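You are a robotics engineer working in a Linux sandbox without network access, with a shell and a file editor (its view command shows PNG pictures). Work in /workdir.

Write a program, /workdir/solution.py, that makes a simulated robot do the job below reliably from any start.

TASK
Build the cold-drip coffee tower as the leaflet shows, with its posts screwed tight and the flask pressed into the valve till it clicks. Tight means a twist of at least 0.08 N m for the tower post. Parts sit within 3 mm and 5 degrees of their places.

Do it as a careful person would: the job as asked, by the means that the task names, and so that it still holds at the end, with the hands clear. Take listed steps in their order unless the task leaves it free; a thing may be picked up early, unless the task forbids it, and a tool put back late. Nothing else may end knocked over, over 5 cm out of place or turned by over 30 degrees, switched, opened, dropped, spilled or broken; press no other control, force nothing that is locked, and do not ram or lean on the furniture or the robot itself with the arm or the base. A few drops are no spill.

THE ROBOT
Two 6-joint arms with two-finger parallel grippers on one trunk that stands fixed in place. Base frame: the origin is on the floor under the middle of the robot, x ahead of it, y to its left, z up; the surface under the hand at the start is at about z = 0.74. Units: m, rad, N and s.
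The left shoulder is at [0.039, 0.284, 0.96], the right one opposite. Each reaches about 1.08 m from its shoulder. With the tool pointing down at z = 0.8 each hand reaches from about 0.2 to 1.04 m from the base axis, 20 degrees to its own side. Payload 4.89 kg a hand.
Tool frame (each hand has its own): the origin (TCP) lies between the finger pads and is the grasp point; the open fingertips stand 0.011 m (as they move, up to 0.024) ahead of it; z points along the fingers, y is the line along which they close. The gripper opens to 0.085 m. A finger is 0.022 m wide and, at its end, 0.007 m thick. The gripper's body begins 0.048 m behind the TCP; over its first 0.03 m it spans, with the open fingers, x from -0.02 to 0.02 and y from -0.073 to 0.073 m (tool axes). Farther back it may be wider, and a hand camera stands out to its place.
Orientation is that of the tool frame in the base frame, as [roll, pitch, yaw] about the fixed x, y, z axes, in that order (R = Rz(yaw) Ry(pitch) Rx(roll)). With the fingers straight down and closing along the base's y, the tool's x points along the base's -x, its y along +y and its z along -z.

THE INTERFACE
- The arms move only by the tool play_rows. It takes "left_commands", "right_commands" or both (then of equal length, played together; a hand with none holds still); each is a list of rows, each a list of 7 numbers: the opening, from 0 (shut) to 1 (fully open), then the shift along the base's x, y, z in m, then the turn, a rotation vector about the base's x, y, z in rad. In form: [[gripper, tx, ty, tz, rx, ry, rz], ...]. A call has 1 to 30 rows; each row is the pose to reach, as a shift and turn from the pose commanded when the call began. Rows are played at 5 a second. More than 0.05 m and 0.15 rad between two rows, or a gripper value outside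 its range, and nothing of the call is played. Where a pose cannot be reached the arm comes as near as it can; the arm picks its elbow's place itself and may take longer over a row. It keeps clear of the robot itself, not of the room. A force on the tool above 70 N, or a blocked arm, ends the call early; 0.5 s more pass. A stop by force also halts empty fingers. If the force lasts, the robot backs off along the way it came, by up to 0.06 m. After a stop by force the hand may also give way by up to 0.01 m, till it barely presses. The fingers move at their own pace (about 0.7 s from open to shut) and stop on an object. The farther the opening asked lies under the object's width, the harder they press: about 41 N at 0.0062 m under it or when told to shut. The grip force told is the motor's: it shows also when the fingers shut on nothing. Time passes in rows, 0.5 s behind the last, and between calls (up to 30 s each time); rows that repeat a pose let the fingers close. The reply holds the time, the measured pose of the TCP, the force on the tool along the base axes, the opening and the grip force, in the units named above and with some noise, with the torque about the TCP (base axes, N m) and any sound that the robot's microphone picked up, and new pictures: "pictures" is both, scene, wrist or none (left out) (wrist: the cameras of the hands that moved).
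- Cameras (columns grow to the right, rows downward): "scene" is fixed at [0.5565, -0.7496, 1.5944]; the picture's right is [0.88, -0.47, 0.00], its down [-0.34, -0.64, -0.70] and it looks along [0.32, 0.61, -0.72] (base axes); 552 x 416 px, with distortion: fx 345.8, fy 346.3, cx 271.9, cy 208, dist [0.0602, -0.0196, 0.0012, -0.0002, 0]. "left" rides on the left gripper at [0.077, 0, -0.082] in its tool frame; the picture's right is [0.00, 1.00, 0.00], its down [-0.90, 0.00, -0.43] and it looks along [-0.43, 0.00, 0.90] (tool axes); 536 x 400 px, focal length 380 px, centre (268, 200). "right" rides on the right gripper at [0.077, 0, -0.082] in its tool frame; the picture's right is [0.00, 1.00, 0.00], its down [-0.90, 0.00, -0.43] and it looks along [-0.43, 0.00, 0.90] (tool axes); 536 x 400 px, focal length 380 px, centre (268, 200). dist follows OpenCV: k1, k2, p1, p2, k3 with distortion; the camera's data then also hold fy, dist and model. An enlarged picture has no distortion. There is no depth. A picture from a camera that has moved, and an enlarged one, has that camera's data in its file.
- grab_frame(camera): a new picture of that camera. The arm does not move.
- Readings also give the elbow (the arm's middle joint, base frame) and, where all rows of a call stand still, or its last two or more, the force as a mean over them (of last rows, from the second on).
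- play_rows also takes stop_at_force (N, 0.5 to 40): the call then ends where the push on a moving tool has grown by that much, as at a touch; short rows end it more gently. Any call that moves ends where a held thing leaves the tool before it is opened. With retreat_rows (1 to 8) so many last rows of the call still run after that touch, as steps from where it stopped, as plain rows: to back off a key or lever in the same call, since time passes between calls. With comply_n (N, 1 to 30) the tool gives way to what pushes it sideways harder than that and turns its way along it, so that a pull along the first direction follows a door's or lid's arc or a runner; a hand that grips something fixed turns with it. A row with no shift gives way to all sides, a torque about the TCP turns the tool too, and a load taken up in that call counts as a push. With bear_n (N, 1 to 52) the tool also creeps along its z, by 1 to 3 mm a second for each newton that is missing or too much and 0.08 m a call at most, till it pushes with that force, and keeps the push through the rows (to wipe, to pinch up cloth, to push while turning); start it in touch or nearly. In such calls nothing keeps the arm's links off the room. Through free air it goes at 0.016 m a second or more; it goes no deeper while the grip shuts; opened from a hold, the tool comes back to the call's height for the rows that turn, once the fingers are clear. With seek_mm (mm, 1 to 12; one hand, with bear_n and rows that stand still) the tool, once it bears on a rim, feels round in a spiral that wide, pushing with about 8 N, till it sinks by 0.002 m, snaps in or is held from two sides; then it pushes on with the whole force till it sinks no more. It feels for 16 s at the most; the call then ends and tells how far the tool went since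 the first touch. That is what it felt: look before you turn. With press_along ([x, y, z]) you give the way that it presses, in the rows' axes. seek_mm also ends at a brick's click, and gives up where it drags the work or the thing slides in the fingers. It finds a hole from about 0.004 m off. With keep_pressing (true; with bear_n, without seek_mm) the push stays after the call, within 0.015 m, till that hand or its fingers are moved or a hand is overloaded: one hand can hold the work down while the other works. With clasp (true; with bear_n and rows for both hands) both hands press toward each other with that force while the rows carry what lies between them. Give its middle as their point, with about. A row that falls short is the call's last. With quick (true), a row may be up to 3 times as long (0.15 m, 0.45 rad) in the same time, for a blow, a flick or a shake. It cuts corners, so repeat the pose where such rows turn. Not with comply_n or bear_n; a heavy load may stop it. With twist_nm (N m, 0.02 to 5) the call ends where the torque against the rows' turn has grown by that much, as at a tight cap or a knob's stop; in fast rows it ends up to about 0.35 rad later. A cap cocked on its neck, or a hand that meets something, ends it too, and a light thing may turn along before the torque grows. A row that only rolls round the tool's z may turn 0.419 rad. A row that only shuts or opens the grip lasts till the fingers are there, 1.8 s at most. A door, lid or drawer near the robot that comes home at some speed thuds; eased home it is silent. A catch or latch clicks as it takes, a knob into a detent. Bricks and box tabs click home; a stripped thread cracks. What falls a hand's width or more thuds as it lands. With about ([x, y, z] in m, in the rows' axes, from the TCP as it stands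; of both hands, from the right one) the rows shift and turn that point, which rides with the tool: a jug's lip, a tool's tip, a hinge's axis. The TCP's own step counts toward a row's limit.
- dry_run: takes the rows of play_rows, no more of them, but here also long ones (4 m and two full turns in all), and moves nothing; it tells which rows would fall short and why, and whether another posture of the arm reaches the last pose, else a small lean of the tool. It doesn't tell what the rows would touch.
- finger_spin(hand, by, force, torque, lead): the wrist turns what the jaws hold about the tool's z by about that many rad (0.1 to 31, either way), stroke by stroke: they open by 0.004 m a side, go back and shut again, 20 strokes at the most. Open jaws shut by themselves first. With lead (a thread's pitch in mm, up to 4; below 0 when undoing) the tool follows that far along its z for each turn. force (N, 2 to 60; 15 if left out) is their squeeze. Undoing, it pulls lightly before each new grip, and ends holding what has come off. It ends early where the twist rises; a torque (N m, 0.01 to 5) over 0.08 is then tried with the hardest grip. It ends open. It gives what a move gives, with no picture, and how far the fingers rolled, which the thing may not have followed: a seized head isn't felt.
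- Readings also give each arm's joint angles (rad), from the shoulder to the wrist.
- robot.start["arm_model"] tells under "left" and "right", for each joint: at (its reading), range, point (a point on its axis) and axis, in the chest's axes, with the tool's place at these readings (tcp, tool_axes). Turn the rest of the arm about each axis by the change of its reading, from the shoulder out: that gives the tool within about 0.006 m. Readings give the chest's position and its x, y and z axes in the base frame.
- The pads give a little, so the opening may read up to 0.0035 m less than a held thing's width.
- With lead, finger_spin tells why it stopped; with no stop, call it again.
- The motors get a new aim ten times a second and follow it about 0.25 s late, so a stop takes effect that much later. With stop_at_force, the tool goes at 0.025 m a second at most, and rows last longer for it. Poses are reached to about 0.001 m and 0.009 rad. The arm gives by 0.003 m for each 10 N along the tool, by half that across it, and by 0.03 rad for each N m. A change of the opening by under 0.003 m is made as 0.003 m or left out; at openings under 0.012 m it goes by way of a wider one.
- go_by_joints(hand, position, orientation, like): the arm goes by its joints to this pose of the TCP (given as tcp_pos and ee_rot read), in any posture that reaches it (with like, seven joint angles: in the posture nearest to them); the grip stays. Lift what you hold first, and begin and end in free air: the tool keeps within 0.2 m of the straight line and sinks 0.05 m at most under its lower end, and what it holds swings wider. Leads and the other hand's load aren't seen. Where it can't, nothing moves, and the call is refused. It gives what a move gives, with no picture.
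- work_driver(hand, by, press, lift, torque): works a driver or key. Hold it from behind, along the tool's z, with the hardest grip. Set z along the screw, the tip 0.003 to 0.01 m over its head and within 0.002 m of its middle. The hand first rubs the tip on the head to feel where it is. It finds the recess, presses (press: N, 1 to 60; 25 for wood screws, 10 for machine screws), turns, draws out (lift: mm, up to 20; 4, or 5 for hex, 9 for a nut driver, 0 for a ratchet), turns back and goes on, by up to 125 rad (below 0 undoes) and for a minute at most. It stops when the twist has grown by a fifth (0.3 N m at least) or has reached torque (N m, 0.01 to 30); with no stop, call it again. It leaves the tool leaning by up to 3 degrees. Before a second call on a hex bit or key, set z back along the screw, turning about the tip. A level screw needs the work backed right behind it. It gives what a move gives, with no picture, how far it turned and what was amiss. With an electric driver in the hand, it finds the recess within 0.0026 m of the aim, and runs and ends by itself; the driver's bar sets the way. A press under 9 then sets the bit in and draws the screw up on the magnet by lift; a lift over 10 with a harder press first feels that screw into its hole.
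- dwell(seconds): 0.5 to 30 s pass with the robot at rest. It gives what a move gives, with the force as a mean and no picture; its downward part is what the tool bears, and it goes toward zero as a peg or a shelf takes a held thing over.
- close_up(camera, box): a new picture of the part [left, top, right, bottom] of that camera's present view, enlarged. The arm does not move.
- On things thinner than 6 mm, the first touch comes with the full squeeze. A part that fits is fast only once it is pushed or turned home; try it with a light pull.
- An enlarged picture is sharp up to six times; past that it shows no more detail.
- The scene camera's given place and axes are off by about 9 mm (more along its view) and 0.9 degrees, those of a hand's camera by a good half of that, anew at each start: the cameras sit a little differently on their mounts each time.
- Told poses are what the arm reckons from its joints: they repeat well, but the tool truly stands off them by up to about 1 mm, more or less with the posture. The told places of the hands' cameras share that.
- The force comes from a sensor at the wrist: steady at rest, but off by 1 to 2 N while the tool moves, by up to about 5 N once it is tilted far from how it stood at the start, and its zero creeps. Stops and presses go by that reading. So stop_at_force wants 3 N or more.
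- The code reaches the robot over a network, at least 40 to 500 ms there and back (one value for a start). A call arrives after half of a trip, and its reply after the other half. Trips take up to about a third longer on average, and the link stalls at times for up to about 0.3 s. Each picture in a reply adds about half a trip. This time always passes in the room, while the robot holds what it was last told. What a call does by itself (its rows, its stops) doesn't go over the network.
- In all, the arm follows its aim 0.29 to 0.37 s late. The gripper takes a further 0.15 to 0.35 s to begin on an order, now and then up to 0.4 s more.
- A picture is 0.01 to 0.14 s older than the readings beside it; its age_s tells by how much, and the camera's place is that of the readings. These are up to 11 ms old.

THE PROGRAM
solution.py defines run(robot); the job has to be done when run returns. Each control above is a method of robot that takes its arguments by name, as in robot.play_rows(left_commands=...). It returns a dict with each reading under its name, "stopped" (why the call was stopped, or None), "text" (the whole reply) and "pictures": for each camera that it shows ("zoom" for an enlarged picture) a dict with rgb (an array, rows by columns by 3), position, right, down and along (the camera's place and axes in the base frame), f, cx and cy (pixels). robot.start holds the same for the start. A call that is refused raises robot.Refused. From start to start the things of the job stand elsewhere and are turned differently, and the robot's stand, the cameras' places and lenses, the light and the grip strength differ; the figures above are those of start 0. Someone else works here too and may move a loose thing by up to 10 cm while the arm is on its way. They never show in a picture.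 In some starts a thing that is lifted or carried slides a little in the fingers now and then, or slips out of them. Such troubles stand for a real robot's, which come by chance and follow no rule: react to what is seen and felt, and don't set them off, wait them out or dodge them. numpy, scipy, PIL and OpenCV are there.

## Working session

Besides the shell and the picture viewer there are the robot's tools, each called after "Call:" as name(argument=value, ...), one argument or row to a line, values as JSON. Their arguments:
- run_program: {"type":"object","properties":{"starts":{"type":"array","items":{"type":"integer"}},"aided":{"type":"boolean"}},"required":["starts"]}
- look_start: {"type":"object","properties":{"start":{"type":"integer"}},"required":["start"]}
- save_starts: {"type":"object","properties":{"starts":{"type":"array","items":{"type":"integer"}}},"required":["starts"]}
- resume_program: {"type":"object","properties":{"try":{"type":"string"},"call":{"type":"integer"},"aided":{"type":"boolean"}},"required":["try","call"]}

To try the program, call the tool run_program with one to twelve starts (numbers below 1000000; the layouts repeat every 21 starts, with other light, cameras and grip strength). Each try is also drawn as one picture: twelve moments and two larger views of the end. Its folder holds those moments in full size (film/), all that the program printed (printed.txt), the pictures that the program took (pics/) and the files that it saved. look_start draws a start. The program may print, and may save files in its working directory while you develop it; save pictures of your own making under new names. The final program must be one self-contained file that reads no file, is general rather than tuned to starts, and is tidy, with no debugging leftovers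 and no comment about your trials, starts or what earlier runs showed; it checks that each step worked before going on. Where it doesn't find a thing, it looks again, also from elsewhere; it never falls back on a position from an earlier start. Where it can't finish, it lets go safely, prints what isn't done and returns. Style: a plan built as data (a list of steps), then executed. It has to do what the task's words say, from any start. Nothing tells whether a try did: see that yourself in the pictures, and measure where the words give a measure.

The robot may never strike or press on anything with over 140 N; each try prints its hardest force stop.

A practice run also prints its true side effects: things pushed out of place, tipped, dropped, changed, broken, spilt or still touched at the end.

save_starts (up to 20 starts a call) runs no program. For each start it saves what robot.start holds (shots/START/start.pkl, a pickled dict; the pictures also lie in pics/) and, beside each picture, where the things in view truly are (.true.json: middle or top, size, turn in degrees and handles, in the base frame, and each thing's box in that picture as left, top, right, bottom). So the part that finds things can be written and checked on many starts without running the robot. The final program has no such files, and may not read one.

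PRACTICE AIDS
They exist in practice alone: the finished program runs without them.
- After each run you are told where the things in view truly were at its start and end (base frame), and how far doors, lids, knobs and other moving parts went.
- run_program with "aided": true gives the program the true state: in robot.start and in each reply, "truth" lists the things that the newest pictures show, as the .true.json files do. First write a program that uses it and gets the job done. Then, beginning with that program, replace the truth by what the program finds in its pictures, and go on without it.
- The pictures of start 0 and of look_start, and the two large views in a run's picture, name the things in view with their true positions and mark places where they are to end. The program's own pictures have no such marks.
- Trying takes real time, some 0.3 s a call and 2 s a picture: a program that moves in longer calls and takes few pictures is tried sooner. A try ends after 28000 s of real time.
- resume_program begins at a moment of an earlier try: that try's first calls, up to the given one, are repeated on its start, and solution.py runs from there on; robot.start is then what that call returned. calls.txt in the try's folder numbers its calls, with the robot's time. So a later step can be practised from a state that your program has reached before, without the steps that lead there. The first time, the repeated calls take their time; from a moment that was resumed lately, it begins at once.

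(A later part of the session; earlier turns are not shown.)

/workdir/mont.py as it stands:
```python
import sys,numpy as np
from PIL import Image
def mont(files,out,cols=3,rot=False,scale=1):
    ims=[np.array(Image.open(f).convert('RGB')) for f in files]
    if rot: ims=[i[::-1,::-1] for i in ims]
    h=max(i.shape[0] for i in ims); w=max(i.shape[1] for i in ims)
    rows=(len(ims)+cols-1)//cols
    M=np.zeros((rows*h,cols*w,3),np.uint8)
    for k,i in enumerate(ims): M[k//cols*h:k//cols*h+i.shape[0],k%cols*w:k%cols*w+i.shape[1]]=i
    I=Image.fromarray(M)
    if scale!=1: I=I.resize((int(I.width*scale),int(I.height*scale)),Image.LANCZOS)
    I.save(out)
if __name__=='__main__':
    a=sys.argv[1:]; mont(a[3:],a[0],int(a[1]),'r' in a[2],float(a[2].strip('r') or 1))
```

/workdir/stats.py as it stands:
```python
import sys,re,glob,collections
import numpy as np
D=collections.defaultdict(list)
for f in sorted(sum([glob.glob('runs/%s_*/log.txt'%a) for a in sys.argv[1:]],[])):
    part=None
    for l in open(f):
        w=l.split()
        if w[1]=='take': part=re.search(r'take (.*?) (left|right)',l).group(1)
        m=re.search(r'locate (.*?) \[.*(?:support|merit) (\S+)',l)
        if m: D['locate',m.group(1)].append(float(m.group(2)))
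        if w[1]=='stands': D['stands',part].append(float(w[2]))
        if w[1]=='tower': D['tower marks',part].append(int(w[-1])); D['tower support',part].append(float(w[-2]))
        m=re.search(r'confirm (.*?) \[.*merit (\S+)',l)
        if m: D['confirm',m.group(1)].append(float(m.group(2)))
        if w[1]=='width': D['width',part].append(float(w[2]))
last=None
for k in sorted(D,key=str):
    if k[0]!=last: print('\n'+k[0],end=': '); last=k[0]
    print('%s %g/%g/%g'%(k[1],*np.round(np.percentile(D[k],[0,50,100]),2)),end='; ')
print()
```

Call:
run_program(
  starts=[0,1,2,3,4,5,6,7],
  aided=true,
)

```text
start 0: the program ran to its end; ended at 662 s after 187 calls; force stops 0; side effects: none; picture: runs/023_start0/film.png
truly, at the start (base frame, m): weighted tower base middle [0.758, 0.097, 0.752], turned -92.0 degrees; brass finial middle [0.671, -0.321, 0.751], turned -32.0 degrees; brass finial middle [0.794, -0.136, 0.751], turned 18.0 degrees; brass finial middle [0.901, 0.076, 0.751], turned 0.0 degrees; large cup holder middle [0.686, 0.316, 0.747], turned 14.0 degrees; small cup holder middle [0.775, 0.583, 0.747], turned -3.0 degrees; glass carafe middle [0.679, -0.085, 0.79], turned -2.0 degrees; china funnel middle [0.641, -0.194, 0.751], turned 35.0 degrees; grounds cup middle [0.87, -0.302, 0.789], turned 173.0 degrees; drip spreader middle [0.74, -0.367, 0.762], turned -170.0 degrees; drip valve middle [0.83, -0.08, 0.766], turned 63.0 degrees; flask lid middle [0.827, -0.201, 0.75], turned 26.0 degrees; tower post middle [0.893, 0.385, 0.894], turned -110.0 degrees; tower post middle [0.874, 0.334, 0.894], turned -110.0 degrees; tower post middle [0.855, 0.282, 0.894], turned -110.0 degrees; water flask middle [0.571,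 -0.354, 0.781], turned -107.0 degrees
truly, at the end (base frame, m): weighted tower base middle [0.677, 0.034, 0.752], turned -97.0 degrees; brass finial middle [0.671, -0.321, 0.751], turned -32.0 degrees; brass finial middle [0.794, -0.136, 0.751], turned 18.0 degrees; brass finial middle [0.901, 0.076, 0.751], turned 0.0 degrees; large cup holder middle [0.686, 0.316, 0.747], turned 14.0 degrees; small cup holder middle [0.775, 0.583, 0.747], turned -3.0 degrees; glass carafe middle [0.715, -0.14, 0.79], turned 91.0 degrees; china funnel middle [0.641, -0.194, 0.751], turned 35.0 degrees; grounds cup middle [0.87, -0.302, 0.789], turned 173.0 degrees; drip spreader middle [0.74, -0.367, 0.762], turned -170.0 degrees; drip valve middle [0.83, -0.08, 0.766], turned 63.0 degrees; flask lid middle [0.827, -0.201, 0.75], turned 26.0 degrees; tower post middle [0.633, -0.025, 0.905], turned -157.0 degrees; tower post middle [0.684, 0.281, 0.762], turned -17.0 degrees; tower post middle [0.648, 0.102, 0.905], turned -103.0 degrees; water flask middle [0.571, -0.354, 0.781], turned -107.0 degrees
set the base in its place: the fingers did not close on the carafe
stand the second post in its hole: the post slipped out of the fingers
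stand the third post in its hole: the post is not where it was
stand the third post in its hole: the post is not where it was
stand the third post in its hole: no grip takes the post to its place
stand the third post in its hole: no grip takes the post to its place
not done: stand the third post in its hole

start 1: the program ran to its end; ended at 1785 s after 531 calls; force stops 0; side effects: none; picture: runs/023_start1/film.png
truly, at the start (base frame, m): weighted tower base middle [0.798, 0.078, 0.752], turned 96.0 degrees; brass finial middle [0.744, -0.295, 0.751], turned -103.0 degrees; brass finial middle [0.937, -0.277, 0.751], turned 40.0 degrees; brass finial middle [0.826, -0.346, 0.751], turned -35.0 degrees; large cup holder middle [0.739, 0.299, 0.747], turned -90.0 degrees; small cup holder middle [0.809, 0.649, 0.747], turned -7.0 degrees; glass carafe middle [0.863, -0.083, 0.79], turned 84.0 degrees; china funnel middle [0.694, -0.144, 0.751], turned 137.0 degrees; grounds cup middle [0.742, -0.382, 0.789], turned 58.0 degrees; drip spreader middle [0.647, 0.082, 0.762], turned -7.0 degrees; drip valve middle [1.041, 0.069, 0.766], turned 29.0 degrees; flask lid middle [0.973, -0.11, 0.75], turned -127.0 degrees; tower post middle [0.891, 0.45, 0.894], turned -56.0 degrees; tower post middle [0.922, 0.405, 0.894], turned -56.0 degrees; tower post middle [0.953, 0.359, 0.894], turned -56.0 degrees; water flask middle [0.825, -0.203, 0.808], turned -71.0 degrees
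truly, at the end (base frame, m): weighted tower base middle [0.712, -0.02, 0.752], turned 94.0 degrees; brass finial middle [0.744, -0.295, 0.751], turned -103.0 degrees; brass finial middle [0.937, -0.277, 0.751], turned 40.0 degrees; brass finial middle [0.826, -0.346, 0.751], turned -35.0 degrees; large cup holder middle [0.722, -0.035, 0.899], turned -146.0 degrees; small cup holder middle [0.809, 0.649, 0.747], turned -7.0 degrees; glass carafe middle [0.711, -0.02, 0.808], turned 110.0 degrees; china funnel middle [0.711, -0.019, 0.861], turned -56.0 degrees; grounds cup middle [0.712, -0.021, 0.937], turned 14.0 degrees; drip spreader middle [0.711, -0.02, 0.983], turned 18.0 degrees; drip valve middle [1.041, 0.069, 0.766], turned 29.0 degrees; flask lid middle [0.973, -0.11, 0.75], turned -127.0 degrees; tower post middle [0.744, 0.047, 0.905], turned -93.0 degrees; tower post middle [0.754, -0.081, 0.905], turned -87.0 degrees; tower post middle [0.638, -0.025, 0.905], turned -96.0 degrees; leaflet middle [1.157, -0.254, 0.873], turned -81.0 degrees
put the funnel on the carafe: the funnel did not stay in its place
put the funnel on the carafe: the funnel is nowhere in view
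lay the spreader in the cup: the spreader did not stay in its place
lay the spreader in the cup: the spreader is nowhere in view
lay the spreader in the cup: the spreader is nowhere in view
lay the spreader in the cup: no grip takes the spreader to its place
not done: lay the spreader in the cup

start 2: the program ran to its end; ended at 1381 s after 480 calls; force stops 0; side effects: none; picture: runs/023_start2/film.png
truly, at the start (base frame, m): weighted tower base middle [0.786, -0.04, 0.752], turned 176.0 degrees; brass finial middle [0.916, 0.072, 0.751], turned -172.0 degrees; brass finial middle [0.63, -0.06, 0.751], turned 66.0 degrees; brass finial middle [0.741, -0.499, 0.751], turned -53.0 degrees; large cup holder middle [0.658, 0.165, 0.747], turned -97.0 degrees; small cup holder middle [0.661, 0.373, 0.747], turned 112.0 degrees; glass carafe middle [0.63, -0.229, 0.79], turned -68.0 degrees; china funnel middle [0.737, -0.236, 0.751], turned 117.0 degrees; grounds cup middle [0.624, -0.422, 0.789], turned 159.0 degrees; drip spreader middle [0.839, -0.41, 0.762], turned 155.0 degrees; drip valve middle [0.747, -0.336, 0.766], turned 42.0 degrees; flask lid middle [0.93, -0.466, 0.75], turned 85.0 degrees; tower post middle [0.941, 0.256, 0.894], turned -124.0 degrees; tower post middle [0.911, 0.21, 0.894], turned -124.0 degrees; tower post middle [0.88, 0.164, 0.894], turned -124.0 degrees; water flask middle [0.943, -0.271, 0.781], turned -44.0 degrees
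truly, at the end (base frame, m): weighted tower base middle [0.705, -0.021, 0.752], turned 177.0 degrees; brass finial middle [0.772, 0.013, 1.053], turned -94.0 degrees; brass finial middle [0.701, -0.095, 1.053], turned 98.0 degrees; brass finial middle [0.644, 0.02, 1.053], turned 49.0 degrees; large cup holder middle [0.69, -0.011, 0.899], turned 57.0 degrees; small cup holder middle [0.704, -0.039, 1.034], turned 177.0 degrees; glass carafe middle [0.705, -0.021, 0.808], turned 79.0 degrees; china funnel middle [0.706, -0.021, 0.861], turned -80.0 degrees; grounds cup middle [0.705, -0.021, 0.937], turned -117.0 degrees; drip spreader middle [0.705, -0.02, 0.983], turned 156.0 degrees; drip valve middle [0.705, -0.02, 1.043], turned -120.0 degrees; flask lid middle [0.706, -0.02, 1.176], turned 107.0 degrees; tower post middle [0.772, 0.012, 0.905], turned -147.0 degrees; tower post middle [0.701, -0.095, 0.905], turned 121.0 degrees; tower post middle [0.644, 0.02, 0.905], turned -127.0 degrees; water flask middle [0.705, -0.02, 1.112], turned -61.0 degrees

start 3: the program ran to its end; ended at 1087 s after 259 calls; force stops 0; side effects: drip carafe on the floor; picture: runs/023_start3/film.png
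truly, at the start (base frame, m): weighted tower base middle [0.93, 0.122, 0.752], turned -111.0 degrees; brass finial middle [0.609, 0.153, 0.751], turned 78.0 degrees; brass finial middle [0.749, 0.143, 0.751], turned -78.0 degrees; brass finial middle [0.579, -0.109, 0.751], turned 84.0 degrees; large cup holder middle [0.683, 0.337, 0.747], turned -117.0 degrees; small cup holder middle [0.676, 0.579, 0.747], turned 49.0 degrees; glass carafe middle [0.734, -0.096, 0.79], turned 54.0 degrees; china funnel middle [0.638, -0.314, 0.751], turned 11.0 degrees; grounds cup middle [0.763, -0.21, 0.789], turned 174.0 degrees; drip spreader middle [0.676, 0.103, 0.762], turned -149.0 degrees; drip valve middle [0.862, -0.068, 0.766], turned 25.0 degrees; flask lid middle [0.893, -0.314, 0.75], turned 155.0 degrees; tower post middle [0.874, 0.485, 0.894], turned -98.0 degrees; tower post middle [0.866, 0.43, 0.894], turned -98.0 degrees; tower post middle [0.858, 0.376, 0.894], turned -98.0 degrees; water flask middle [0.761, -0.37, 0.783], turned 76.0 degrees
truly, at the end (base frame, m): weighted tower base middle [0.703, -0.045, 0.752], turned -112.0 degrees; brass finial middle [0.609, 0.153, 0.751], turned 78.0 degrees; brass finial middle [0.749, 0.143, 0.751], turned -78.0 degrees; brass finial middle [0.579, -0.109, 0.751], turned 84.0 degrees; large cup holder middle [0.683, 0.337, 0.747], turned -117.0 degrees; china funnel middle [0.64, -0.315, 0.751], turned 11.0 degrees; grounds cup middle [0.763, -0.21, 0.789], turned 174.0 degrees; drip spreader middle [0.676, 0.103, 0.762], turned -149.0 degrees; drip valve middle [0.865, -0.171, 0.766], turned 25.0 degrees; flask lid middle [0.893, -0.314, 0.75], turned 155.0 degrees; tower post middle [0.771, -0.072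, 0.905], turned -130.0 degrees; tower post middle [0.644, -0.09, 0.905], turned 125.0 degrees; tower post middle [0.692, 0.029, 0.905], turned 134.0 degrees; water flask middle [0.761, -0.37, 0.783], turned 76.0 degrees; flask block middle [0.743, -0.297, 0.752], turned -82.0 degrees; leaflet middle [1.115, -0.269, 0.873], turned -88.0 degrees
put the carafe in the recess: the carafe slipped out of the fingers
put the carafe in the recess: the carafe is nowhere in view
put the carafe in the recess: the carafe is nowhere in view
put the carafe in the recess: the carafe is nowhere in view
not done: put the carafe in the recess

start 4: the program ran to its end; ended at 1481 s after 494 calls; force stops 0; side effects: none; picture: runs/023_start4/film.png
truly, at the start (base frame, m): weighted tower base middle [0.795, 0.005, 0.752], turned -100.0 degrees; brass finial middle [0.951, -0.258, 0.751], turned 46.0 degrees; brass finial middle [0.844, -0.4, 0.751], turned 136.0 degrees; brass finial middle [0.88, -0.326, 0.751], turned 89.0 degrees; large cup holder middle [0.661, 0.255, 0.747], turned -90.0 degrees; small cup holder middle [0.675, 0.452, 0.747], turned 156.0 degrees; glass carafe middle [0.609, -0.141, 0.79], turned 164.0 degrees; china funnel middle [0.614, 0.087, 0.751], turned 37.0 degrees; grounds cup middle [0.637, -0.451, 0.789], turned -177.0 degrees; drip spreader middle [0.767, -0.17, 0.762], turned -26.0 degrees; drip valve middle [0.848, -0.261, 0.766], turned -40.0 degrees; flask lid middle [0.957, -0.072, 0.75], turned 172.0 degrees; tower post middle [0.931, 0.336, 0.894], turned -122.0 degrees; tower post middle [0.902, 0.289, 0.894], turned -122.0 degrees; tower post middle [0.873, 0.242, 0.894], turned -122.0 degrees; water flask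 middle [0.632, -0.312, 0.781], turned 115.0 degrees
truly, at the end (base frame, m): weighted tower base middle [0.703, -0.012, 0.752], turned -107.0 degrees; brass finial middle [0.649, -0.062, 1.053], turned -137.0 degrees; brass finial middle [0.774, -0.033, 1.053], turned 177.0 degrees; brass finial middle [0.687, 0.061, 1.053], turned 125.0 degrees; large cup holder middle [0.699, 0.007, 0.899], turned 13.0 degrees; small cup holder middle [0.721, -0.017, 1.034], turned -107.0 degrees; glass carafe middle [0.703, -0.012, 0.808], turned 73.0 degrees; china funnel middle [0.703, -0.012, 0.861], turned 177.0 degrees; grounds cup middle [0.704, -0.011, 0.937], turned 180.0 degrees; drip spreader middle [0.703, -0.011, 0.983], turned 50.0 degrees; drip valve middle [0.703, -0.011, 1.043], turned -46.0 degrees; flask lid middle [0.957, -0.072, 0.75], turned 172.0 degrees; tower post middle [0.649, -0.062, 0.905], turned -157.0 degrees; tower post middle [0.687, 0.06, 0.905], turned -133.0 degrees; tower post middle [0.774, -0.033, 0.905], turned 125.0 degrees; water flask middle [0.632, -0.312, 0.781], turned 115.0 degrees
press the flask into the valve till it clicks: the flask is not where it was
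press the flask into the valve till it clicks: the flask is not where it was
press the flask into the valve till it clicks: the flask is not where it was
press the flask into the valve till it clicks: the flask is not where it was
not done: press the flask into the valve till it clicks

start 5: the program ran to its end; ended at 1546 s after 535 calls; force stops 0; side effects: none; picture: runs/023_start5/film.png
truly, at the start (base frame, m): weighted tower base middle [0.786, 0.068, 0.752], turned -176.0 degrees; brass finial middle [0.612, 0.092, 0.751], turned -19.0 degrees; brass finial middle [0.611, -0.047, 0.751], turned -164.0 degrees; brass finial middle [0.949, -0.396, 0.751], turned 131.0 degrees; large cup holder middle [0.699, 0.27, 0.747], turned -90.0 degrees; small cup holder middle [0.754, 0.509, 0.747], turned -30.0 degrees; glass carafe middle [0.635, -0.145, 0.79], turned 30.0 degrees; china funnel middle [0.611, -0.332, 0.751], turned 35.0 degrees; grounds cup middle [0.763, -0.099, 0.789], turned -8.0 degrees; drip spreader middle [0.842, -0.187, 0.762], turned -178.0 degrees; drip valve middle [0.691, -0.249, 0.766], turned -30.0 degrees; flask lid middle [0.864, -0.093, 0.75], turned -25.0 degrees; tower post middle [0.852, 0.351, 0.894], turned -65.0 degrees; tower post middle [0.875, 0.3, 0.894], turned -65.0 degrees; tower post middle [0.898, 0.251, 0.894], turned -65.0 degrees; water flask middle [0.725, -0.338, 0.808], turned -93.0 degrees
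truly, at the end (base frame, m): weighted tower base middle [0.675, 0.034, 0.752], turned 177.0 degrees; brass finial middle [0.612, 0.075, 1.053], turned 118.0 degrees; brass finial middle [0.67, -0.039, 1.053], turned -144.0 degrees; brass finial middle [0.74, 0.068, 1.053], turned 143.0 degrees; large cup holder middle [0.691, 0.043, 0.899], turned -63.0 degrees; small cup holder middle [0.673, 0.016, 1.034], turned 177.0 degrees; glass carafe middle [0.674, 0.035, 0.808], turned -124.0 degrees; grounds cup middle [0.674, 0.034, 0.937], turned -90.0 degrees; drip spreader middle [0.674, 0.034, 0.983], turned 164.0 degrees; drip valve middle [0.674, 0.034, 1.043], turned 179.0 degrees; flask lid middle [0.674, 0.034, 1.176], turned -24.0 degrees; tower post middle [0.612, 0.075, 0.905], turned -150.0 degrees; tower post middle [0.74, 0.068, 0.905], turned -91.0 degrees; tower post middle [0.671, -0.039, 0.905], turned -90.0 degrees; water flask middle [0.674, 0.034, 1.112], turned -159.0 degrees

start 6: the program ran to its end; ended at 217 s after 67 calls; force stops 0; side effects: none; picture: runs/023_start6/film.png
truly, at the start (base frame, m): weighted tower base middle [0.76, 0.1, 0.752], turned -90.0 degrees; brass finial middle [0.931, 0.127, 0.751], turned -126.0 degrees; brass finial middle [0.84, 0.239, 0.751], turned 56.0 degrees; brass finial middle [0.62, 0.015, 0.751], turned -155.0 degrees; large cup holder middle [0.675, 0.318, 0.747], turned -22.0 degrees; small cup holder middle [0.648, 0.619, 0.747], turned 38.0 degrees; glass carafe middle [0.602, 0.135, 0.79], turned 78.0 degrees; china funnel middle [0.638, -0.24, 0.751], turned 7.0 degrees; grounds cup middle [0.622, -0.382, 0.789], turned 41.0 degrees; drip spreader middle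 [0.9, -0.118, 0.762], turned 68.0 degrees; drip valve middle [0.632, -0.137, 0.766], turned -7.0 degrees; flask lid middle [0.815, -0.118, 0.75], turned 69.0 degrees; tower post middle [0.891, 0.423, 0.894], turned -57.0 degrees; tower post middle [0.921, 0.377, 0.894], turned -57.0 degrees; tower post middle [0.95, 0.331, 0.894], turned -57.0 degrees; water flask middle [0.809, -0.38, 0.781], turned 102.0 degrees
truly, at the end (base frame, m): weighted tower base middle [0.76, 0.1, 0.752], turned -90.0 degrees; brass finial middle [0.931, 0.127, 0.751], turned -126.0 degrees; brass finial middle [0.84, 0.239, 0.751], turned 56.0 degrees; brass finial middle [0.64, 0.235, 0.751], turned -140.0 degrees; large cup holder middle [0.675, 0.318, 0.747], turned -22.0 degrees; small cup holder middle [0.648, 0.619, 0.747], turned 38.0 degrees; glass carafe middle [0.602, 0.135, 0.79], turned 78.0 degrees; china funnel middle [0.638, -0.24, 0.751], turned 7.0 degrees; grounds cup middle [0.622, -0.382, 0.789], turned 41.0 degrees; drip spreader middle [0.9, -0.118, 0.762], turned 68.0 degrees; drip valve middle [0.632, -0.137, 0.766], turned -7.0 degrees; flask lid middle [0.815, -0.118, 0.75], turned 69.0 degrees; tower post middle [0.891, 0.423, 0.894], turned -57.0 degrees; tower post middle [0.921, 0.377, 0.894], turned -57.0 degrees; tower post middle [0.95, 0.331, 0.894], turned -57.0 degrees; water flask middle [0.809, -0.38, 0.781], turned 102.0 degrees
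set the base in its place: no way to put the lid aside
set the base in its place: no way to put the lid aside
set the base in its place: no way to put the lid aside
set the base in its place: no way to put the lid aside
not done: set the base in its place

start 7: the program ran to its end; ended at 1581 s after 582 calls; force stops 0; side effects: none; picture: runs/023_start7/film.png
truly, at the start (base frame, m): weighted tower base middle [0.847, 0.012, 0.752], turned 103.0 degrees; brass finial middle [0.875, -0.289, 0.751], turned -130.0 degrees; brass finial middle [0.879, -0.235, 0.751], turned 72.0 degrees; brass finial middle [0.912, -0.147, 0.751], turned -146.0 degrees; large cup holder middle [0.632, 0.117, 0.747], turned 87.0 degrees; small cup holder middle [0.696, 0.338, 0.747], turned 132.0 degrees; glass carafe middle [0.655, -0.131, 0.79], turned -143.0 degrees; china funnel middle [0.642, -0.253, 0.751], turned 56.0 degrees; grounds cup middle [0.638, -0.352, 0.789], turned 114.0 degrees; drip spreader middle [0.764, -0.163, 0.762], turned -145.0 degrees; drip valve middle [0.653, -0.473, 0.766], turned -140.0 degrees; flask lid middle [0.896, -0.427, 0.75], turned -30.0 degrees; tower post middle [0.864, 0.356, 0.894], turned -72.0 degrees; tower post middle [0.881, 0.304, 0.894], turned -72.0 degrees; tower post middle [0.897, 0.251, 0.894], turned -72.0 degrees; water flask middle [0.739, -0.379, 0.808], turned -88.0 degrees
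truly, at the end (base frame, m): weighted tower base middle [0.679, 0.028, 0.752], turned 103.0 degrees; brass finial middle [0.875, -0.289, 0.751], turned -130.0 degrees; brass finial middle [0.879, -0.235, 0.751], turned 72.0 degrees; brass finial middle [0.912, -0.147, 0.751], turned -146.0 degrees; large cup holder middle [0.692, 0.015, 0.899], turned -137.0 degrees; small cup holder middle [0.696, 0.338, 0.747], turned 132.0 degrees; glass carafe middle [0.679, 0.029, 0.808], turned -71.0 degrees; china funnel middle [0.679, 0.029, 0.861], turned 73.0 degrees; grounds cup middle [0.679, 0.029, 0.937], turned -119.0 degrees; drip spreader middle [0.678, 0.03, 0.983], turned -124.0 degrees; drip valve middle [0.653, -0.473, 0.766], turned -140.0 degrees; flask lid middle [0.896, -0.427, 0.75], turned -30.0 degrees; tower post middle [0.73, -0.026, 0.905], turned -95.0 degrees; tower post middle [0.607, 0.012, 0.905], turned -115.0 degrees; tower post middle [0.702, 0.099, 0.905], turned -82.0 degrees; water flask middle [0.739, -0.379, 0.808], turned -88.0 degrees
lay the spreader in the cup: the spreader did not stay in its place
lay the spreader in the cup: the spreader is nowhere in view
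lay the spreader in the cup: the spreader is nowhere in view
lay the spreader in the cup: the spreader is nowhere in view
not done: lay the spreader in the cup
```

```bash
cd /workdir; cat v/dry.out | grep -v -E "Runtime|say\(" | cut -c1-260; python3 stats.py 023; for s in 2 5; do awk '/== step 18/{f=1} f' runs/023_start$s/log.txt | cut -c1-130 | grep -v -E "true-est [^*]"; done
```

```text
== 8
   spr r0u, fin l0u, pos l12o, pos l12o, pos l12o, car r0u, fun r0u, lar l25u, cup r0u, spr r0u, sma l0u, fin r25o, fin r12o, fin l0u, val r25o, fla l25o, lid r25o | sim 729 cpu 261 slack 0.01
== 9
   fun r0u, fin l0u, lid r0u, pos l25o, pos l25o, pos l25o, car r0u, fun r0u, lar l25u, cup r0u, spr r12o, sma l0u, fin l12o, fin l12o, fin l12o, val r25o, fla l65u, lid r25o | sim 711 cpu 265 slack 0.14
== 10
   fin r0u, pos l25o, pos l12o, pos l25o, car r0u, fun r0u, lar l25u, cup r0u, spr r0u, sma l0u, fin r12o, fin r0u, fin r12o, val l25o, fla r25o, lid r25o | sim 669 cpu 263 slack 0.03
== 11
   fin r0u, pos l25o, pos l25o, pos l25o, car r0u, fun r0u, lar l25u, cup r0u, spr r0u, sma l0u, fin r0u, fin r0u, fin r25o, val r25o, fla r25o, lid r25o | sim 662 cpu 342 slack 0.02
== 12
   car l0u, pos l12o, pos l12o, pos l25o, car l0u, fun r0u, lar l25u, cup r12u, spr r12o, sma l0u, fin r12o, fin r0u, fin r25o, val r12u, fla l25o, lid r25o | sim 688 cpu 208 slack 0.03
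== 13
   car l0u, pos l25o, pos l25o, pos l12o, car l0u, fun r0u, lar r35o, cup r0u, spr r0u, sma l0u, fin r12o, fin r0u, fin r12o, val r25o, fla r25o, lid r25o | sim 658 cpu 242 slack 0.08
== 14
   car l0u, fun r0u, fin l0u, pos l12o, pos l12o, pos l12o, car l0u, fun r0u, lar l25u, cup r0u, spr r12o, sma l0u, fin r25o, fin r12o, fin l25o, val r25o, fla r25o, lid r25o | sim 745 cpu 364 slack 0.05
== 15
   pos l25o, pos l25o, pos l12o, car r65u, fun r0u, lar l25u, cup r0u, spr r35o, sma l0u, fin r0u, fin r12u, fin l0u, val r25o, fla r25o, lid r12o | sim 614 cpu 200 slack 0.05
== 16
   fin r0u, pos l45o, pos l25o, pos l25o, car r0u, fun r0u, lar l25u, cup r0u, spr l0u, sma l0u, fin r0u, fin r25o, fin r25o, val r25o, fla r55o, lid r12o | sim 678 cpu 203 slack 0.11
== 17
   pos l12o, pos l12o, pos l0u, car r0u, fun l0u, lar l25u, cup r0u, spr r0u, sma l0u, fin r25o, fin l12o, fin l12o, val r25o, fla r25o, lid l25o | sim 618 cpu 198 slack 0.14
== 18
   pos l45o, pos l35o, pos l25o, car r0u, fun r0u, lar l25u, cup r0u, spr r0u, sma l0u, fin r0u, fin r25o, fin r12o, val r25o, fla r25o, lid r25o | sim 645 cpu 187 slack 0.14
== 19
   val l0u, pos l35o, pos l25o, pos l12o, car l0u, fun r0u, lar l25u, cup r0u, spr l35o, sma l0u, fin r25o, fin r12o, fin r0u, val l25o, fla r55o, lid r25o | sim 657 cpu 242 slack 0.04

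confirm: carafe 0.46/0.53/0.6; cup 0.64/0.67/0.69; finial 0.51/0.79/0.9; flask 0.51/0.54/0.58; funnel 0.18/0.88/1; large holder 1/1/1; lid 0.97/0.98/0.98; post 0.77/0.85/0.98; small holder 0.96/1/1; spreader 0/0/0.86; valve 0.76/0.78/0.81; 
locate: base 0.94/0.96/0.98; carafe 0.69/0.76/0.81; cup 0.72/0.75/0.8; finial 0.73/0.95/1; flask 0.31/0.44/0.81; funnel 0.87/0.98/1; large holder 0.82/0.93/1; lid 1/1/1; post 0.16/0.94/1; small holder 0.87/0.88/0.89; spreader 0.94/0.99/1; valve 0.73/0.84/0.98; 
stands: carafe 0.59/0.7/0.82; cup 0.41/0.52/0.63; finial 0.64/0.9/0.98; flask 0.39/0.52/0.65; funnel 0.83/0.92/1; large holder 0.5/0.73/0.99; lid 0.78/0.87/0.96; post 0.68/0.91/0.98; small holder 0.79/0.84/0.94; spreader 0.66/0.81/0.95; valve 0.69/0.77/0.84; 
tower marks: carafe 296/323/395; cup 243/253/313; finial 41/132/226; flask 0/45/90; funnel 399/447/594; large holder 0/0/6; lid 142/151/160; post 43/257/459; small holder 41/170/262; spreader 329/452/548; valve 173/190/216; 
tower support: carafe 0.66/0.72/0.75; cup 0.76/0.79/0.82; finial 0.67/0.9/1; flask 0/0.41/0.82; funnel 0.59/0.66/0.78; large holder 0/0/0.5; lid 0.59/0.62/0.65; post 0.65/0.84/1; small holder 0.41/0.7/0.79; spreader 0.54/0.67/0.77; valve 0.82/0.91/0.92; 
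width: carafe 39.9/47.9/48; cup 55.2/55.7/56; finial 17.5/17.9/18; flask 46.8/47.25/47.7; funnel 52.8/53.2/53.9; large holder 27.9/28/28.1; lid 51.2/51.65/52.1; post 12.7/12.7/13; small holder 27.9/27.9/28; spreader 11.6/11.95/12.1; valve 37.1/37.6/38; 
410/83 == step 18 press the flask into the valve till it clicks t 1245.10 cpu 140 MB 284
410/83 take flask right tilt 65.00 under
412/84 locate flask [-0.6 -0.2 0.0] tilt 65.00 merit 0.71
415/84   width 46.80 force [1.5 0.3 0.0]
416/85   stands 0.39 [-0.1 0.4 -0.2] 0.39 0.46 0.31 0.31 0.23
419/86   hold was 0.42 scan -0:0.39 4:0.41 8:0.30 12:0.30 15:0.25 20:0.20 24:0.18 28:0.19
419/86   tower [0.0 0.0] 0.00 support 0.00 0
419/86   bearer [0.0 0.0] merit 0.00 0
423/86   lower False [-0.8 -1.0 40.3] push [-0.1 -0.0 0.7]
425/86   lower False [-0.5 -0.3 7.5] push [-0.1 -0.2 0.4]
427/86   lower True [-0.3 -0.1 3.5] push [-0.2 -0.0 4.2]
428/86   press [-0.3 -0.6 3.6] [-0.1 1.1 4.8] 46.80 None
429/86   press [-0.1 -0.6 3.6] [-1.1 0.8 6.8] 46.80 None
430/86   press [-0.2 -0.5 3.5] [-0.3 1.1 8.2] 46.80 None
431/86   press [-0.2 -0.5 3.5] [-0.2 1.2 8.4] 46.80 None
432/86   press [-0.2 -0.6 3.5] [-1.2 0.9 10.5] 46.80 None
433/86   press [0.0 -0.5 3.5] [-1.4 0.8 12.1] 46.80 None
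434/86   press [-0.0 -0.6 3.4] [-0.7 1.6 13.8] 46.80 None
435/86   press [-0.0 -0.4 3.3] [-0.7 1.3 15.4] 46.80 None
436/86   press [0.4 -0.3 3.3] [-0.4 1.4 17.1] 46.80 None
437/86   press [0.4 -0.1 3.3] [-0.2 1.2 18.8] 46.80 None
438/86   press [0.5 -0.1 3.1] [-0.1 1.1 20.6] 46.80 None
439/86   press [0.4 0.6 2.0] [-0.1 2.2 21.0] 46.80 snap
440/86   press [0.7 0.9 2.0] [0.5 2.0 22.2] 46.80 None
441/86   press [0.5 0.6 -0.0] [0.7 1.1 20.2] 46.80 None
442/86   press [0.6 0.8 -0.0] [0.9 1.1 21.7] 46.80 None
443/86   press [0.7 1.0 -0.3] [1.3 1.3 23.2] 46.80 None
444/86   press [0.9 0.8 -0.5] [0.2 2.0 23.4] 46.80 None
445/86   press [1.0 0.7 -0.6] [1.3 1.6 25.6] 46.80 None
446/86   press [1.4 0.8 -0.7] [-0.4 0.9 27.1] 46.80 None
447/86   press [1.5 0.9 -0.7] [0.5 1.2 29.0] 46.80 None
448/86   press [1.8 1.0 -0.8] [-0.4 0.9 30.6] 46.80 None
449/86   press [2.1 1.1 -0.8] [-0.3 1.0 32.5] 46.80 None
450/86   press [2.3 1.0 -0.9] [0.0 1.1 34.3] 46.80 None
451/86   press [2.3 1.1 -0.9] [0.4 1.3 36.0] 46.80 None
452/86   press [2.4 1.3 -1.1] [0.8 1.5 37.9] 47.20 None
453/86   press [2.6 1.3 -1.2] [1.2 1.7 39.8] 47.20 None
458/88 confirm flask [3.0 1.8 0.0] merit 0.58 0.49 110
458/88 == step 19 put the lid on the flask t 1328.80 cpu 143 MB 284
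458/88 take lid right tilt 25.00 over
461/89 locate lid [-0.7 -1.3 -0.0] tilt 0.00 merit 1.00
464/89   width 51.20 force [2.0 0.2 0.5]
465/90   stands 0.78 [-0.4 0.5 -0.2] 0.78 0.39 0.53 0.36 0.43
468/91   hold was 0.86 scan -0:0.92 -0:0.92 7:0.40 12:0.43 16:0.43 20:0.42 23:0.51 28:0.49
468/91   tower [-0.0 0.0] 0.12 support 0.59 160
468/91   bearer [0.4 0.7] merit 0.41 55
472/91   lower False [0.1 0.1 41.1] push [-0.1 0.6 0.8]
474/91   lower False [0.3 0.2 7.9] push [-0.1 0.6 1.2]
476/91   lower True [0.0 -0.0 1.0] push [0.1 0.5 3.4]
479/92 confirm lid [0.6 0.4 -0.0] merit 0.97 0.97 36
479/92 == step 20 move the hands clear t 1375.90 cpu 146 MB 284
466/89 == step 18 press the flask into the valve till it clicks t 1408.20 cpu 195 MB 290
466/89 take flask right tilt 25.00 over
468/90 locate flask [0.3 0.4 0.0] tilt 0.00 merit 0.81
471/90   width 47.70 force [-0.7 -0.4 0.4]
472/91     true-est *flask [0.7 0.2 1. ] t0
472/91   stands 0.65 [-0.5 -0.0 -0.3] 0.65 0.45 0.40 0.20 0.22
475/92     true-est *flask [ 1.  -0.1  1. ] t1
475/92   hold was 0.72 scan -4:0.52 7:0.47 11:0.54 11:0.54 11:0.54 18:0.38 18:0.37 25:0.28
475/92   swung 0.53
475/92   SLID [-0.0 0.0 4.0] [0.0 -0.0 0.0]
475/92   tower [-0.3 0.6] 0.05 support 0.82 90
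475/92   bearer [0.0 0.0] merit 0.00 0
479/92   lower False [0.4 0.7 44.1] push [-0.0 0.2 0.4]
481/92   lower False [0.6 0.6 8.3] push [0.2 0.0 0.6]
483/92   lower True [0.5 0.8 4.8] push [0.2 0.1 4.1]
484/92   press [0.2 0.1 4.8] [0.9 0.5 4.3] 47.70 None
485/92   press [-0.3 0.0 4.8] [0.9 0.4 6.0] 47.70 None
486/92   press [-0.4 -0.2 4.8] [0.8 0.4 6.3] 47.70 None
487/92   press [-0.3 -0.2 4.8] [0.4 0.8 9.4] 47.70 None
488/92   press [-0.1 -0.4 4.8] [0.3 0.8 9.9] 47.70 None
489/92   press [-0.1 -0.3 4.7] [1.0 0.8 11.6] 47.70 None
490/92   press [-0.2 -0.1 4.7] [0.9 -0.3 13.4] 47.70 None
491/92   press [0.4 -0.0 4.5] [0.2 0.6 15.1] 47.70 None
492/92   press [0.4 0.0 4.5] [0.9 -0.3 17.1] 47.70 None
493/92   press [0.3 0.1 4.6] [1.6 0.5 19.2] 47.70 None
494/92   press [0.8 0.2 4.5] [0.7 -0.1 20.9] 47.70 None
495/92   press [1.4 0.1 3.2] [3.0 1.4 21.6] 47.70 snap
496/92   press [1.5 0.5 3.1] [2.6 0.5 23.0] 47.70 None
497/92   press [1.5 0.3 2.0] [0.5 0.2 23.7] 47.10 None
498/92   press [1.4 0.2 2.0] [1.3 0.9 25.1] 47.10 None
499/92   press [1.2 0.4 2.0] [0.3 0.4 26.8] 47.10 None
500/92   press [1.2 0.3 1.9] [0.3 0.3 28.6] 47.10 None
501/92   press [1.3 0.5 1.9] [0.4 0.4 30.4] 47.10 None
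502/92   press [1.2 0.5 1.8] [0.5 0.5 32.1] 47.70 None
503/92   press [0.9 0.7 1.6] [0.7 0.6 33.9] 47.70 None
504/92   press [0.7 0.6 1.7] [0.8 0.6 35.5] 47.70 None
505/92   press [0.6 0.5 1.7] [0.9 0.8 35.9] 47.70 None
506/92   press [0.4 0.6 1.5] [1.2 0.8 37.6] 47.70 None
507/92   press [0.5 0.5 1.5] [0.9 0.7 39.4] 47.70 None
508/92   press [0.5 0.6 1.4] [0.8 -0.0 41.1] 47.70 None
509/92   press [0.4 0.7 1.4] [1.0 0.7 42.7] 47.70 None
510/93     true-est *flask [-0.3 -0.2 -0.4] t0
514/94 confirm flask [-0.6 0.1 0.0] merit 0.51 0.26 145
514/94 == step 19 put the lid on the flask t 1493.80 cpu 200 MB 290
514/94 take lid right tilt 25.00 over
516/95 locate lid [0.1 0.3 -0.0] tilt 0.00 merit 1.00
519/95   width 52.10 force [0.7 0.6 0.4]
520/96     true-est *lid [-0.3  0.9  0. ] t0
520/96   stands 0.96 [-0.1 -0.1 -0.0] 0.96 0.42 0.44 0.38 0.42
523/97     true-est *lid [0.2 0.2 0.5] t0
523/97   hold was 0.96 scan -0:0.91 -0:0.91 7:0.53 10:0.50 15:0.69 19:0.62 25:0.74 28:0.66
523/97   tower [0.2 -0.1] -0.03 support 0.65 142
523/97   bearer [0.1 1.0] merit 0.37 43
527/97   lower False [0.4 -0.7 40.1] push [-0.1 -0.3 0.4]
529/97   lower False [0.3 -0.6 8.2] push [-0.2 -0.1 0.4]
531/97   lower True [-0.3 -0.5 0.6] push [-0.2 0.0 2.9]
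534/98 confirm lid [-0.5 -0.6 0.0] merit 0.98 1.00 31
534/98 == step 20 move the hands clear t 1541.10 cpu 205 MB 290
```

```bash
cd /workdir; grep -H -E "SLID|TROUBLE|gone|found again" runs/023_*/log.txt | sed 's/runs.023_start//; s/.log.txt//' | cut -c1-130; grep -H -E "leant|thud|left the tool|crack" runs/023_*/trace.txt | sed 's/runs.023_start//; s/.trace.txt//' | cut -c1-300
```

```text
0:58/21 TROUBLE the fingers did not close on the carafe
0:67/25 found again carafe [0.630 -0.001 0.790] tilt 0.00
0:132/37 TROUBLE the post slipped out of the fingers
0:140/41 found again post [0.741 0.430 0.773] tilt 89.40
0:169/47 TROUBLE the post is not where it was
0:177/51 found again post [0.737 0.346 0.773] tilt 92.73
0:179/52 TROUBLE the post is not where it was
0:187/56 found again post [0.712 0.349 0.749] tilt 91.06
0:187/56 TROUBLE no grip takes the post to its place
0:187/56 TROUBLE no grip takes the post to its place
1:237/56 TROUBLE the funnel did not stay in its place
1:275/70 TROUBLE the funnel is nowhere in view
1:321/88 found again funnel [0.839 0.351 0.751] tilt 0.00
1:424/108 TROUBLE the spreader did not stay in its place
1:458/122 TROUBLE the spreader is nowhere in view
1:496/136 TROUBLE the spreader is nowhere in view
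1:508/140 gone: spreader
1:531/150 found again spreader [1.058 -0.078 0.762] tilt 0.00
1:531/150 TROUBLE no grip takes the spreader to its place
2:370/78   SLID [-0.0 0.0 -2.9] [0.0 -0.0 0.0]
3:185/45 TROUBLE the carafe slipped out of the fingers
3:214/57 TROUBLE the carafe is nowhere in view
3:237/67 TROUBLE the carafe is nowhere in view
3:259/77 TROUBLE the carafe is nowhere in view
4:316/63   SLID [-1.7 -0.4 0.2] [0.0 2.2 0.0]
4:461/86 TROUBLE the flask is not where it was
4:469/90 found again flask [0.633 -0.312 0.782] tilt 65.00
4:472/91 TROUBLE the flask is not where it was
4:480/95 found again flask [0.633 -0.312 0.782] tilt 65.00
4:483/96 TROUBLE the flask is not where it was
4:491/100 found again flask [0.633 -0.312 0.782] tilt 65.00
4:494/101 TROUBLE the flask is not where it was
5:475/92   SLID [-0.0 0.0 4.0] [0.0 -0.0 0.0]
6:67/24 TROUBLE no way to put the lid aside
6:67/24 TROUBLE no way to put the lid aside
6:67/24 TROUBLE no way to put the lid aside
6:67/24 TROUBLE no way to put the lid aside
7:175/44   SLID [2.1 6.4 -0.7] [-0.0 -4.2 -0.0]
7:329/52   SLID [-0.4 -1.2 0.8] [0.0 3.8 0.0]
7:471/68 TROUBLE the spreader did not stay in its place
7:478/71 gone: spreader
7:508/82 TROUBLE the spreader is nowhere in view
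7:546/98 TROUBLE the spreader is nowhere in view
7:582/114 TROUBLE the spreader is nowhere in view
0:132 t464 l play_r 20 [-132.2 -197.2    7.9] p [ 871.5  330.  1092.3] F [ 0.5 -0.3  0.5] T [0.03, 0.1, 0.03] w4.4 {'stopped': 'stopped in row 1 (left hand): the held thing left the tool; the commanded pose is now the measured one', 'stopped in row 1 (left hand)': 
3:185 t856 r play_r 22 [ 79.5 159.5 255.6] p [ 638.2 -202.2  961.1] F [-0.3 -0.6 -1. ] T [0.08, -0.06, 0.0] w40.3 {'stopped': 'stopped in row 4 (right hand): the held thing left the tool; the commanded pose is now the measured one', 'heard': 'thud', 'stopped in ro
3:186 t858 r play_r 6 [-54.9  22.6  87.9] p [ 583.1 -180.  1049.2] F [-0.7  0.2 -0.8] T [-0.04, -0.1, 0.02] w84.7 {'heard': 'thud, thud'}
```

```bash
cd /workdir; awk '/== step 9/{f=1} /== step 10/{f=0} f' runs/023_start1/log.txt | grep -v -E "true-est [^*]*$" | cut -c1-140 | head -50; grep -h -A8 "confirm spreader" runs/023_start[127]/log.txt | grep -E "confirm spr" | cut -c1-100; rm -f v/a.png; python3 mont.py v/a.png 4 0.75 $(ls runs/023_start1/fit05[1-5]* | head -8) $(ls runs/023_start1/fit10[5-7]* | head -4)
```

```text
207/48 == step 9 put the funnel on the carafe t 806.70 cpu 109 MB 287
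207/48 take funnel right tilt 0.00 under
209/49 locate funnel [0.4 0.9 -0.0] tilt 0.00 merit 1.00
212/49   width 53.60 force [-1.5 -0.2 0.9]
213/50     true-est *funne [-0.5  0.4  0. ] t0
213/50   stands 1.00 [-0.1 0.2 0.0] 1.00 0.17 0.16 0.10 0.36
216/51     true-est *funne [-1.2  0.3 -0.4] t0
216/51   hold was 1.00 scan 0:0.92 0:0.92 7:0.14 12:0.10 15:0.07 20:0.08 24:0.08 28:0.09
216/51   tower [-0.1 -0.1] -0.01 support 0.65 414
216/51   bearer [0.6 0.3] merit 0.52 66
220/52     true-est *funne [-0.4  1.3 -0.2] t0
220/52   hold was 1.00 scan 0:0.91 0:0.91 8:0.16 12:0.13 16:0.09 20:0.10 24:0.10 29:0.10
220/52   tower [0.0 -0.2] -0.02 support 0.64 446
220/52   bearer [0.7 0.5] merit 0.57 84
224/52   lower False [0.7 0.3 16.8] push [0.2 -0.4 -0.4]
226/52   lower False [0.3 0.4 7.7] push [0.3 -0.1 0.4]
228/52   lower True [-0.1 0.1 -0.6] push [0.1 -0.4 3.0]
231/53 confirm funnel [-0.2 0.3 -0.0] merit 0.23 0.00 53
233/54   tower [0.4 0.4] -0.36 support 0.75 537
233/54 confirm funnel [1.2 0.4 0.0] merit 0.22 0.00 47
235/55   tower [-0.8 0.2] 0.30 support 0.78 594
235/55 confirm funnel [0.2 0.3 0.0] merit 0.18 0.08 24
237/56   tower [1.2 -1.2] 0.11 support 0.74 496
237/56 TROUBLE the funnel did not stay in its place
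237/56 == step 9 put the funnel on the carafe t 877.70 cpu 113 MB 287
275/70 TROUBLE the funnel is nowhere in view
275/70 == step 9 put the funnel on the carafe t 1005.00 cpu 143 MB 287
321/88 found again funnel [0.839 0.351 0.751] tilt 0.00
321/88 take funnel left tilt 0.00 under
323/89 locate funnel [-0.3 -0.1 -0.0] tilt 0.00 merit 0.89
326/89   width 52.90 force [0.0 -0.5 3.5]
327/90     true-est caraf [-2.3  0.3  0. ] t0 *funne [-0.5 -0.8 -0. ] t0
327/90   stands 0.93 [-0.7 -0.1 -0.0] 0.93 0.21 0.21 0.12 0.41
330/91     true-est caraf [-2.3  0.3  0. ] t0 *funne [-1.6  0.4 -0.6] t0
330/91   hold was 0.92 scan 0:0.93 0:0.93 9:0.14 11:0.09 16:0.07 20:0.09 23:0.11 28:0.10
330/91   tower [-0.8 1.0] 0.03 support 0.63 426
330/91   bearer [-0.8 0.2] merit 0.64 64
334/92     true-est *funne [-0.9  0.6 -0.1] t0
334/92   hold was 0.92 scan 0:0.95 0:0.94 9:0.18 11:0.15 16:0.13 20:0.14 23:0.14 28:0.19
334/92   tower [-0.1 -0.0] 0.12 support 0.61 433
334/92   bearer [-0.7 0.3] merit 0.67 84
338/92   lower False [0.2 -0.3 16.2] push [-0.6 0.2 0.0]
340/92   lower False [0.4 -0.3 7.9] push [-0.7 -0.1 0.3]
342/92   lower True [0.6 -0.4 -0.3] push [-0.8 0.2 2.5]
345/93 confirm funnel [-1.0 0.6 -0.0] merit 0.93 0.96 52
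415/105 confirm spreader [-1.6 -0.6 -0.0] merit 0.00 1.00 2
417/106 confirm spreader [-0.7 -0.5 0.0] merit 0.00 0.56 9
420/107 confirm spreader [-0.6 0.1 0.0] merit 0.00 1.00 7
291/62 confirm spreader [-1.5 1.0 -0.0] merit 0.00 1.00 4
293/63 confirm spreader [-0.9 0.4 0.0] merit 0.57 0.20 15
464/65 confirm spreader [0.1 0.0 0.0] merit 0.00 0.00 2
466/66 confirm spreader [-1.4 0.5 -0.0] merit 0.00 0.00 7
468/67 confirm spreader [-0.6 -0.5 -0.0] merit 0.00 1.00 5
```

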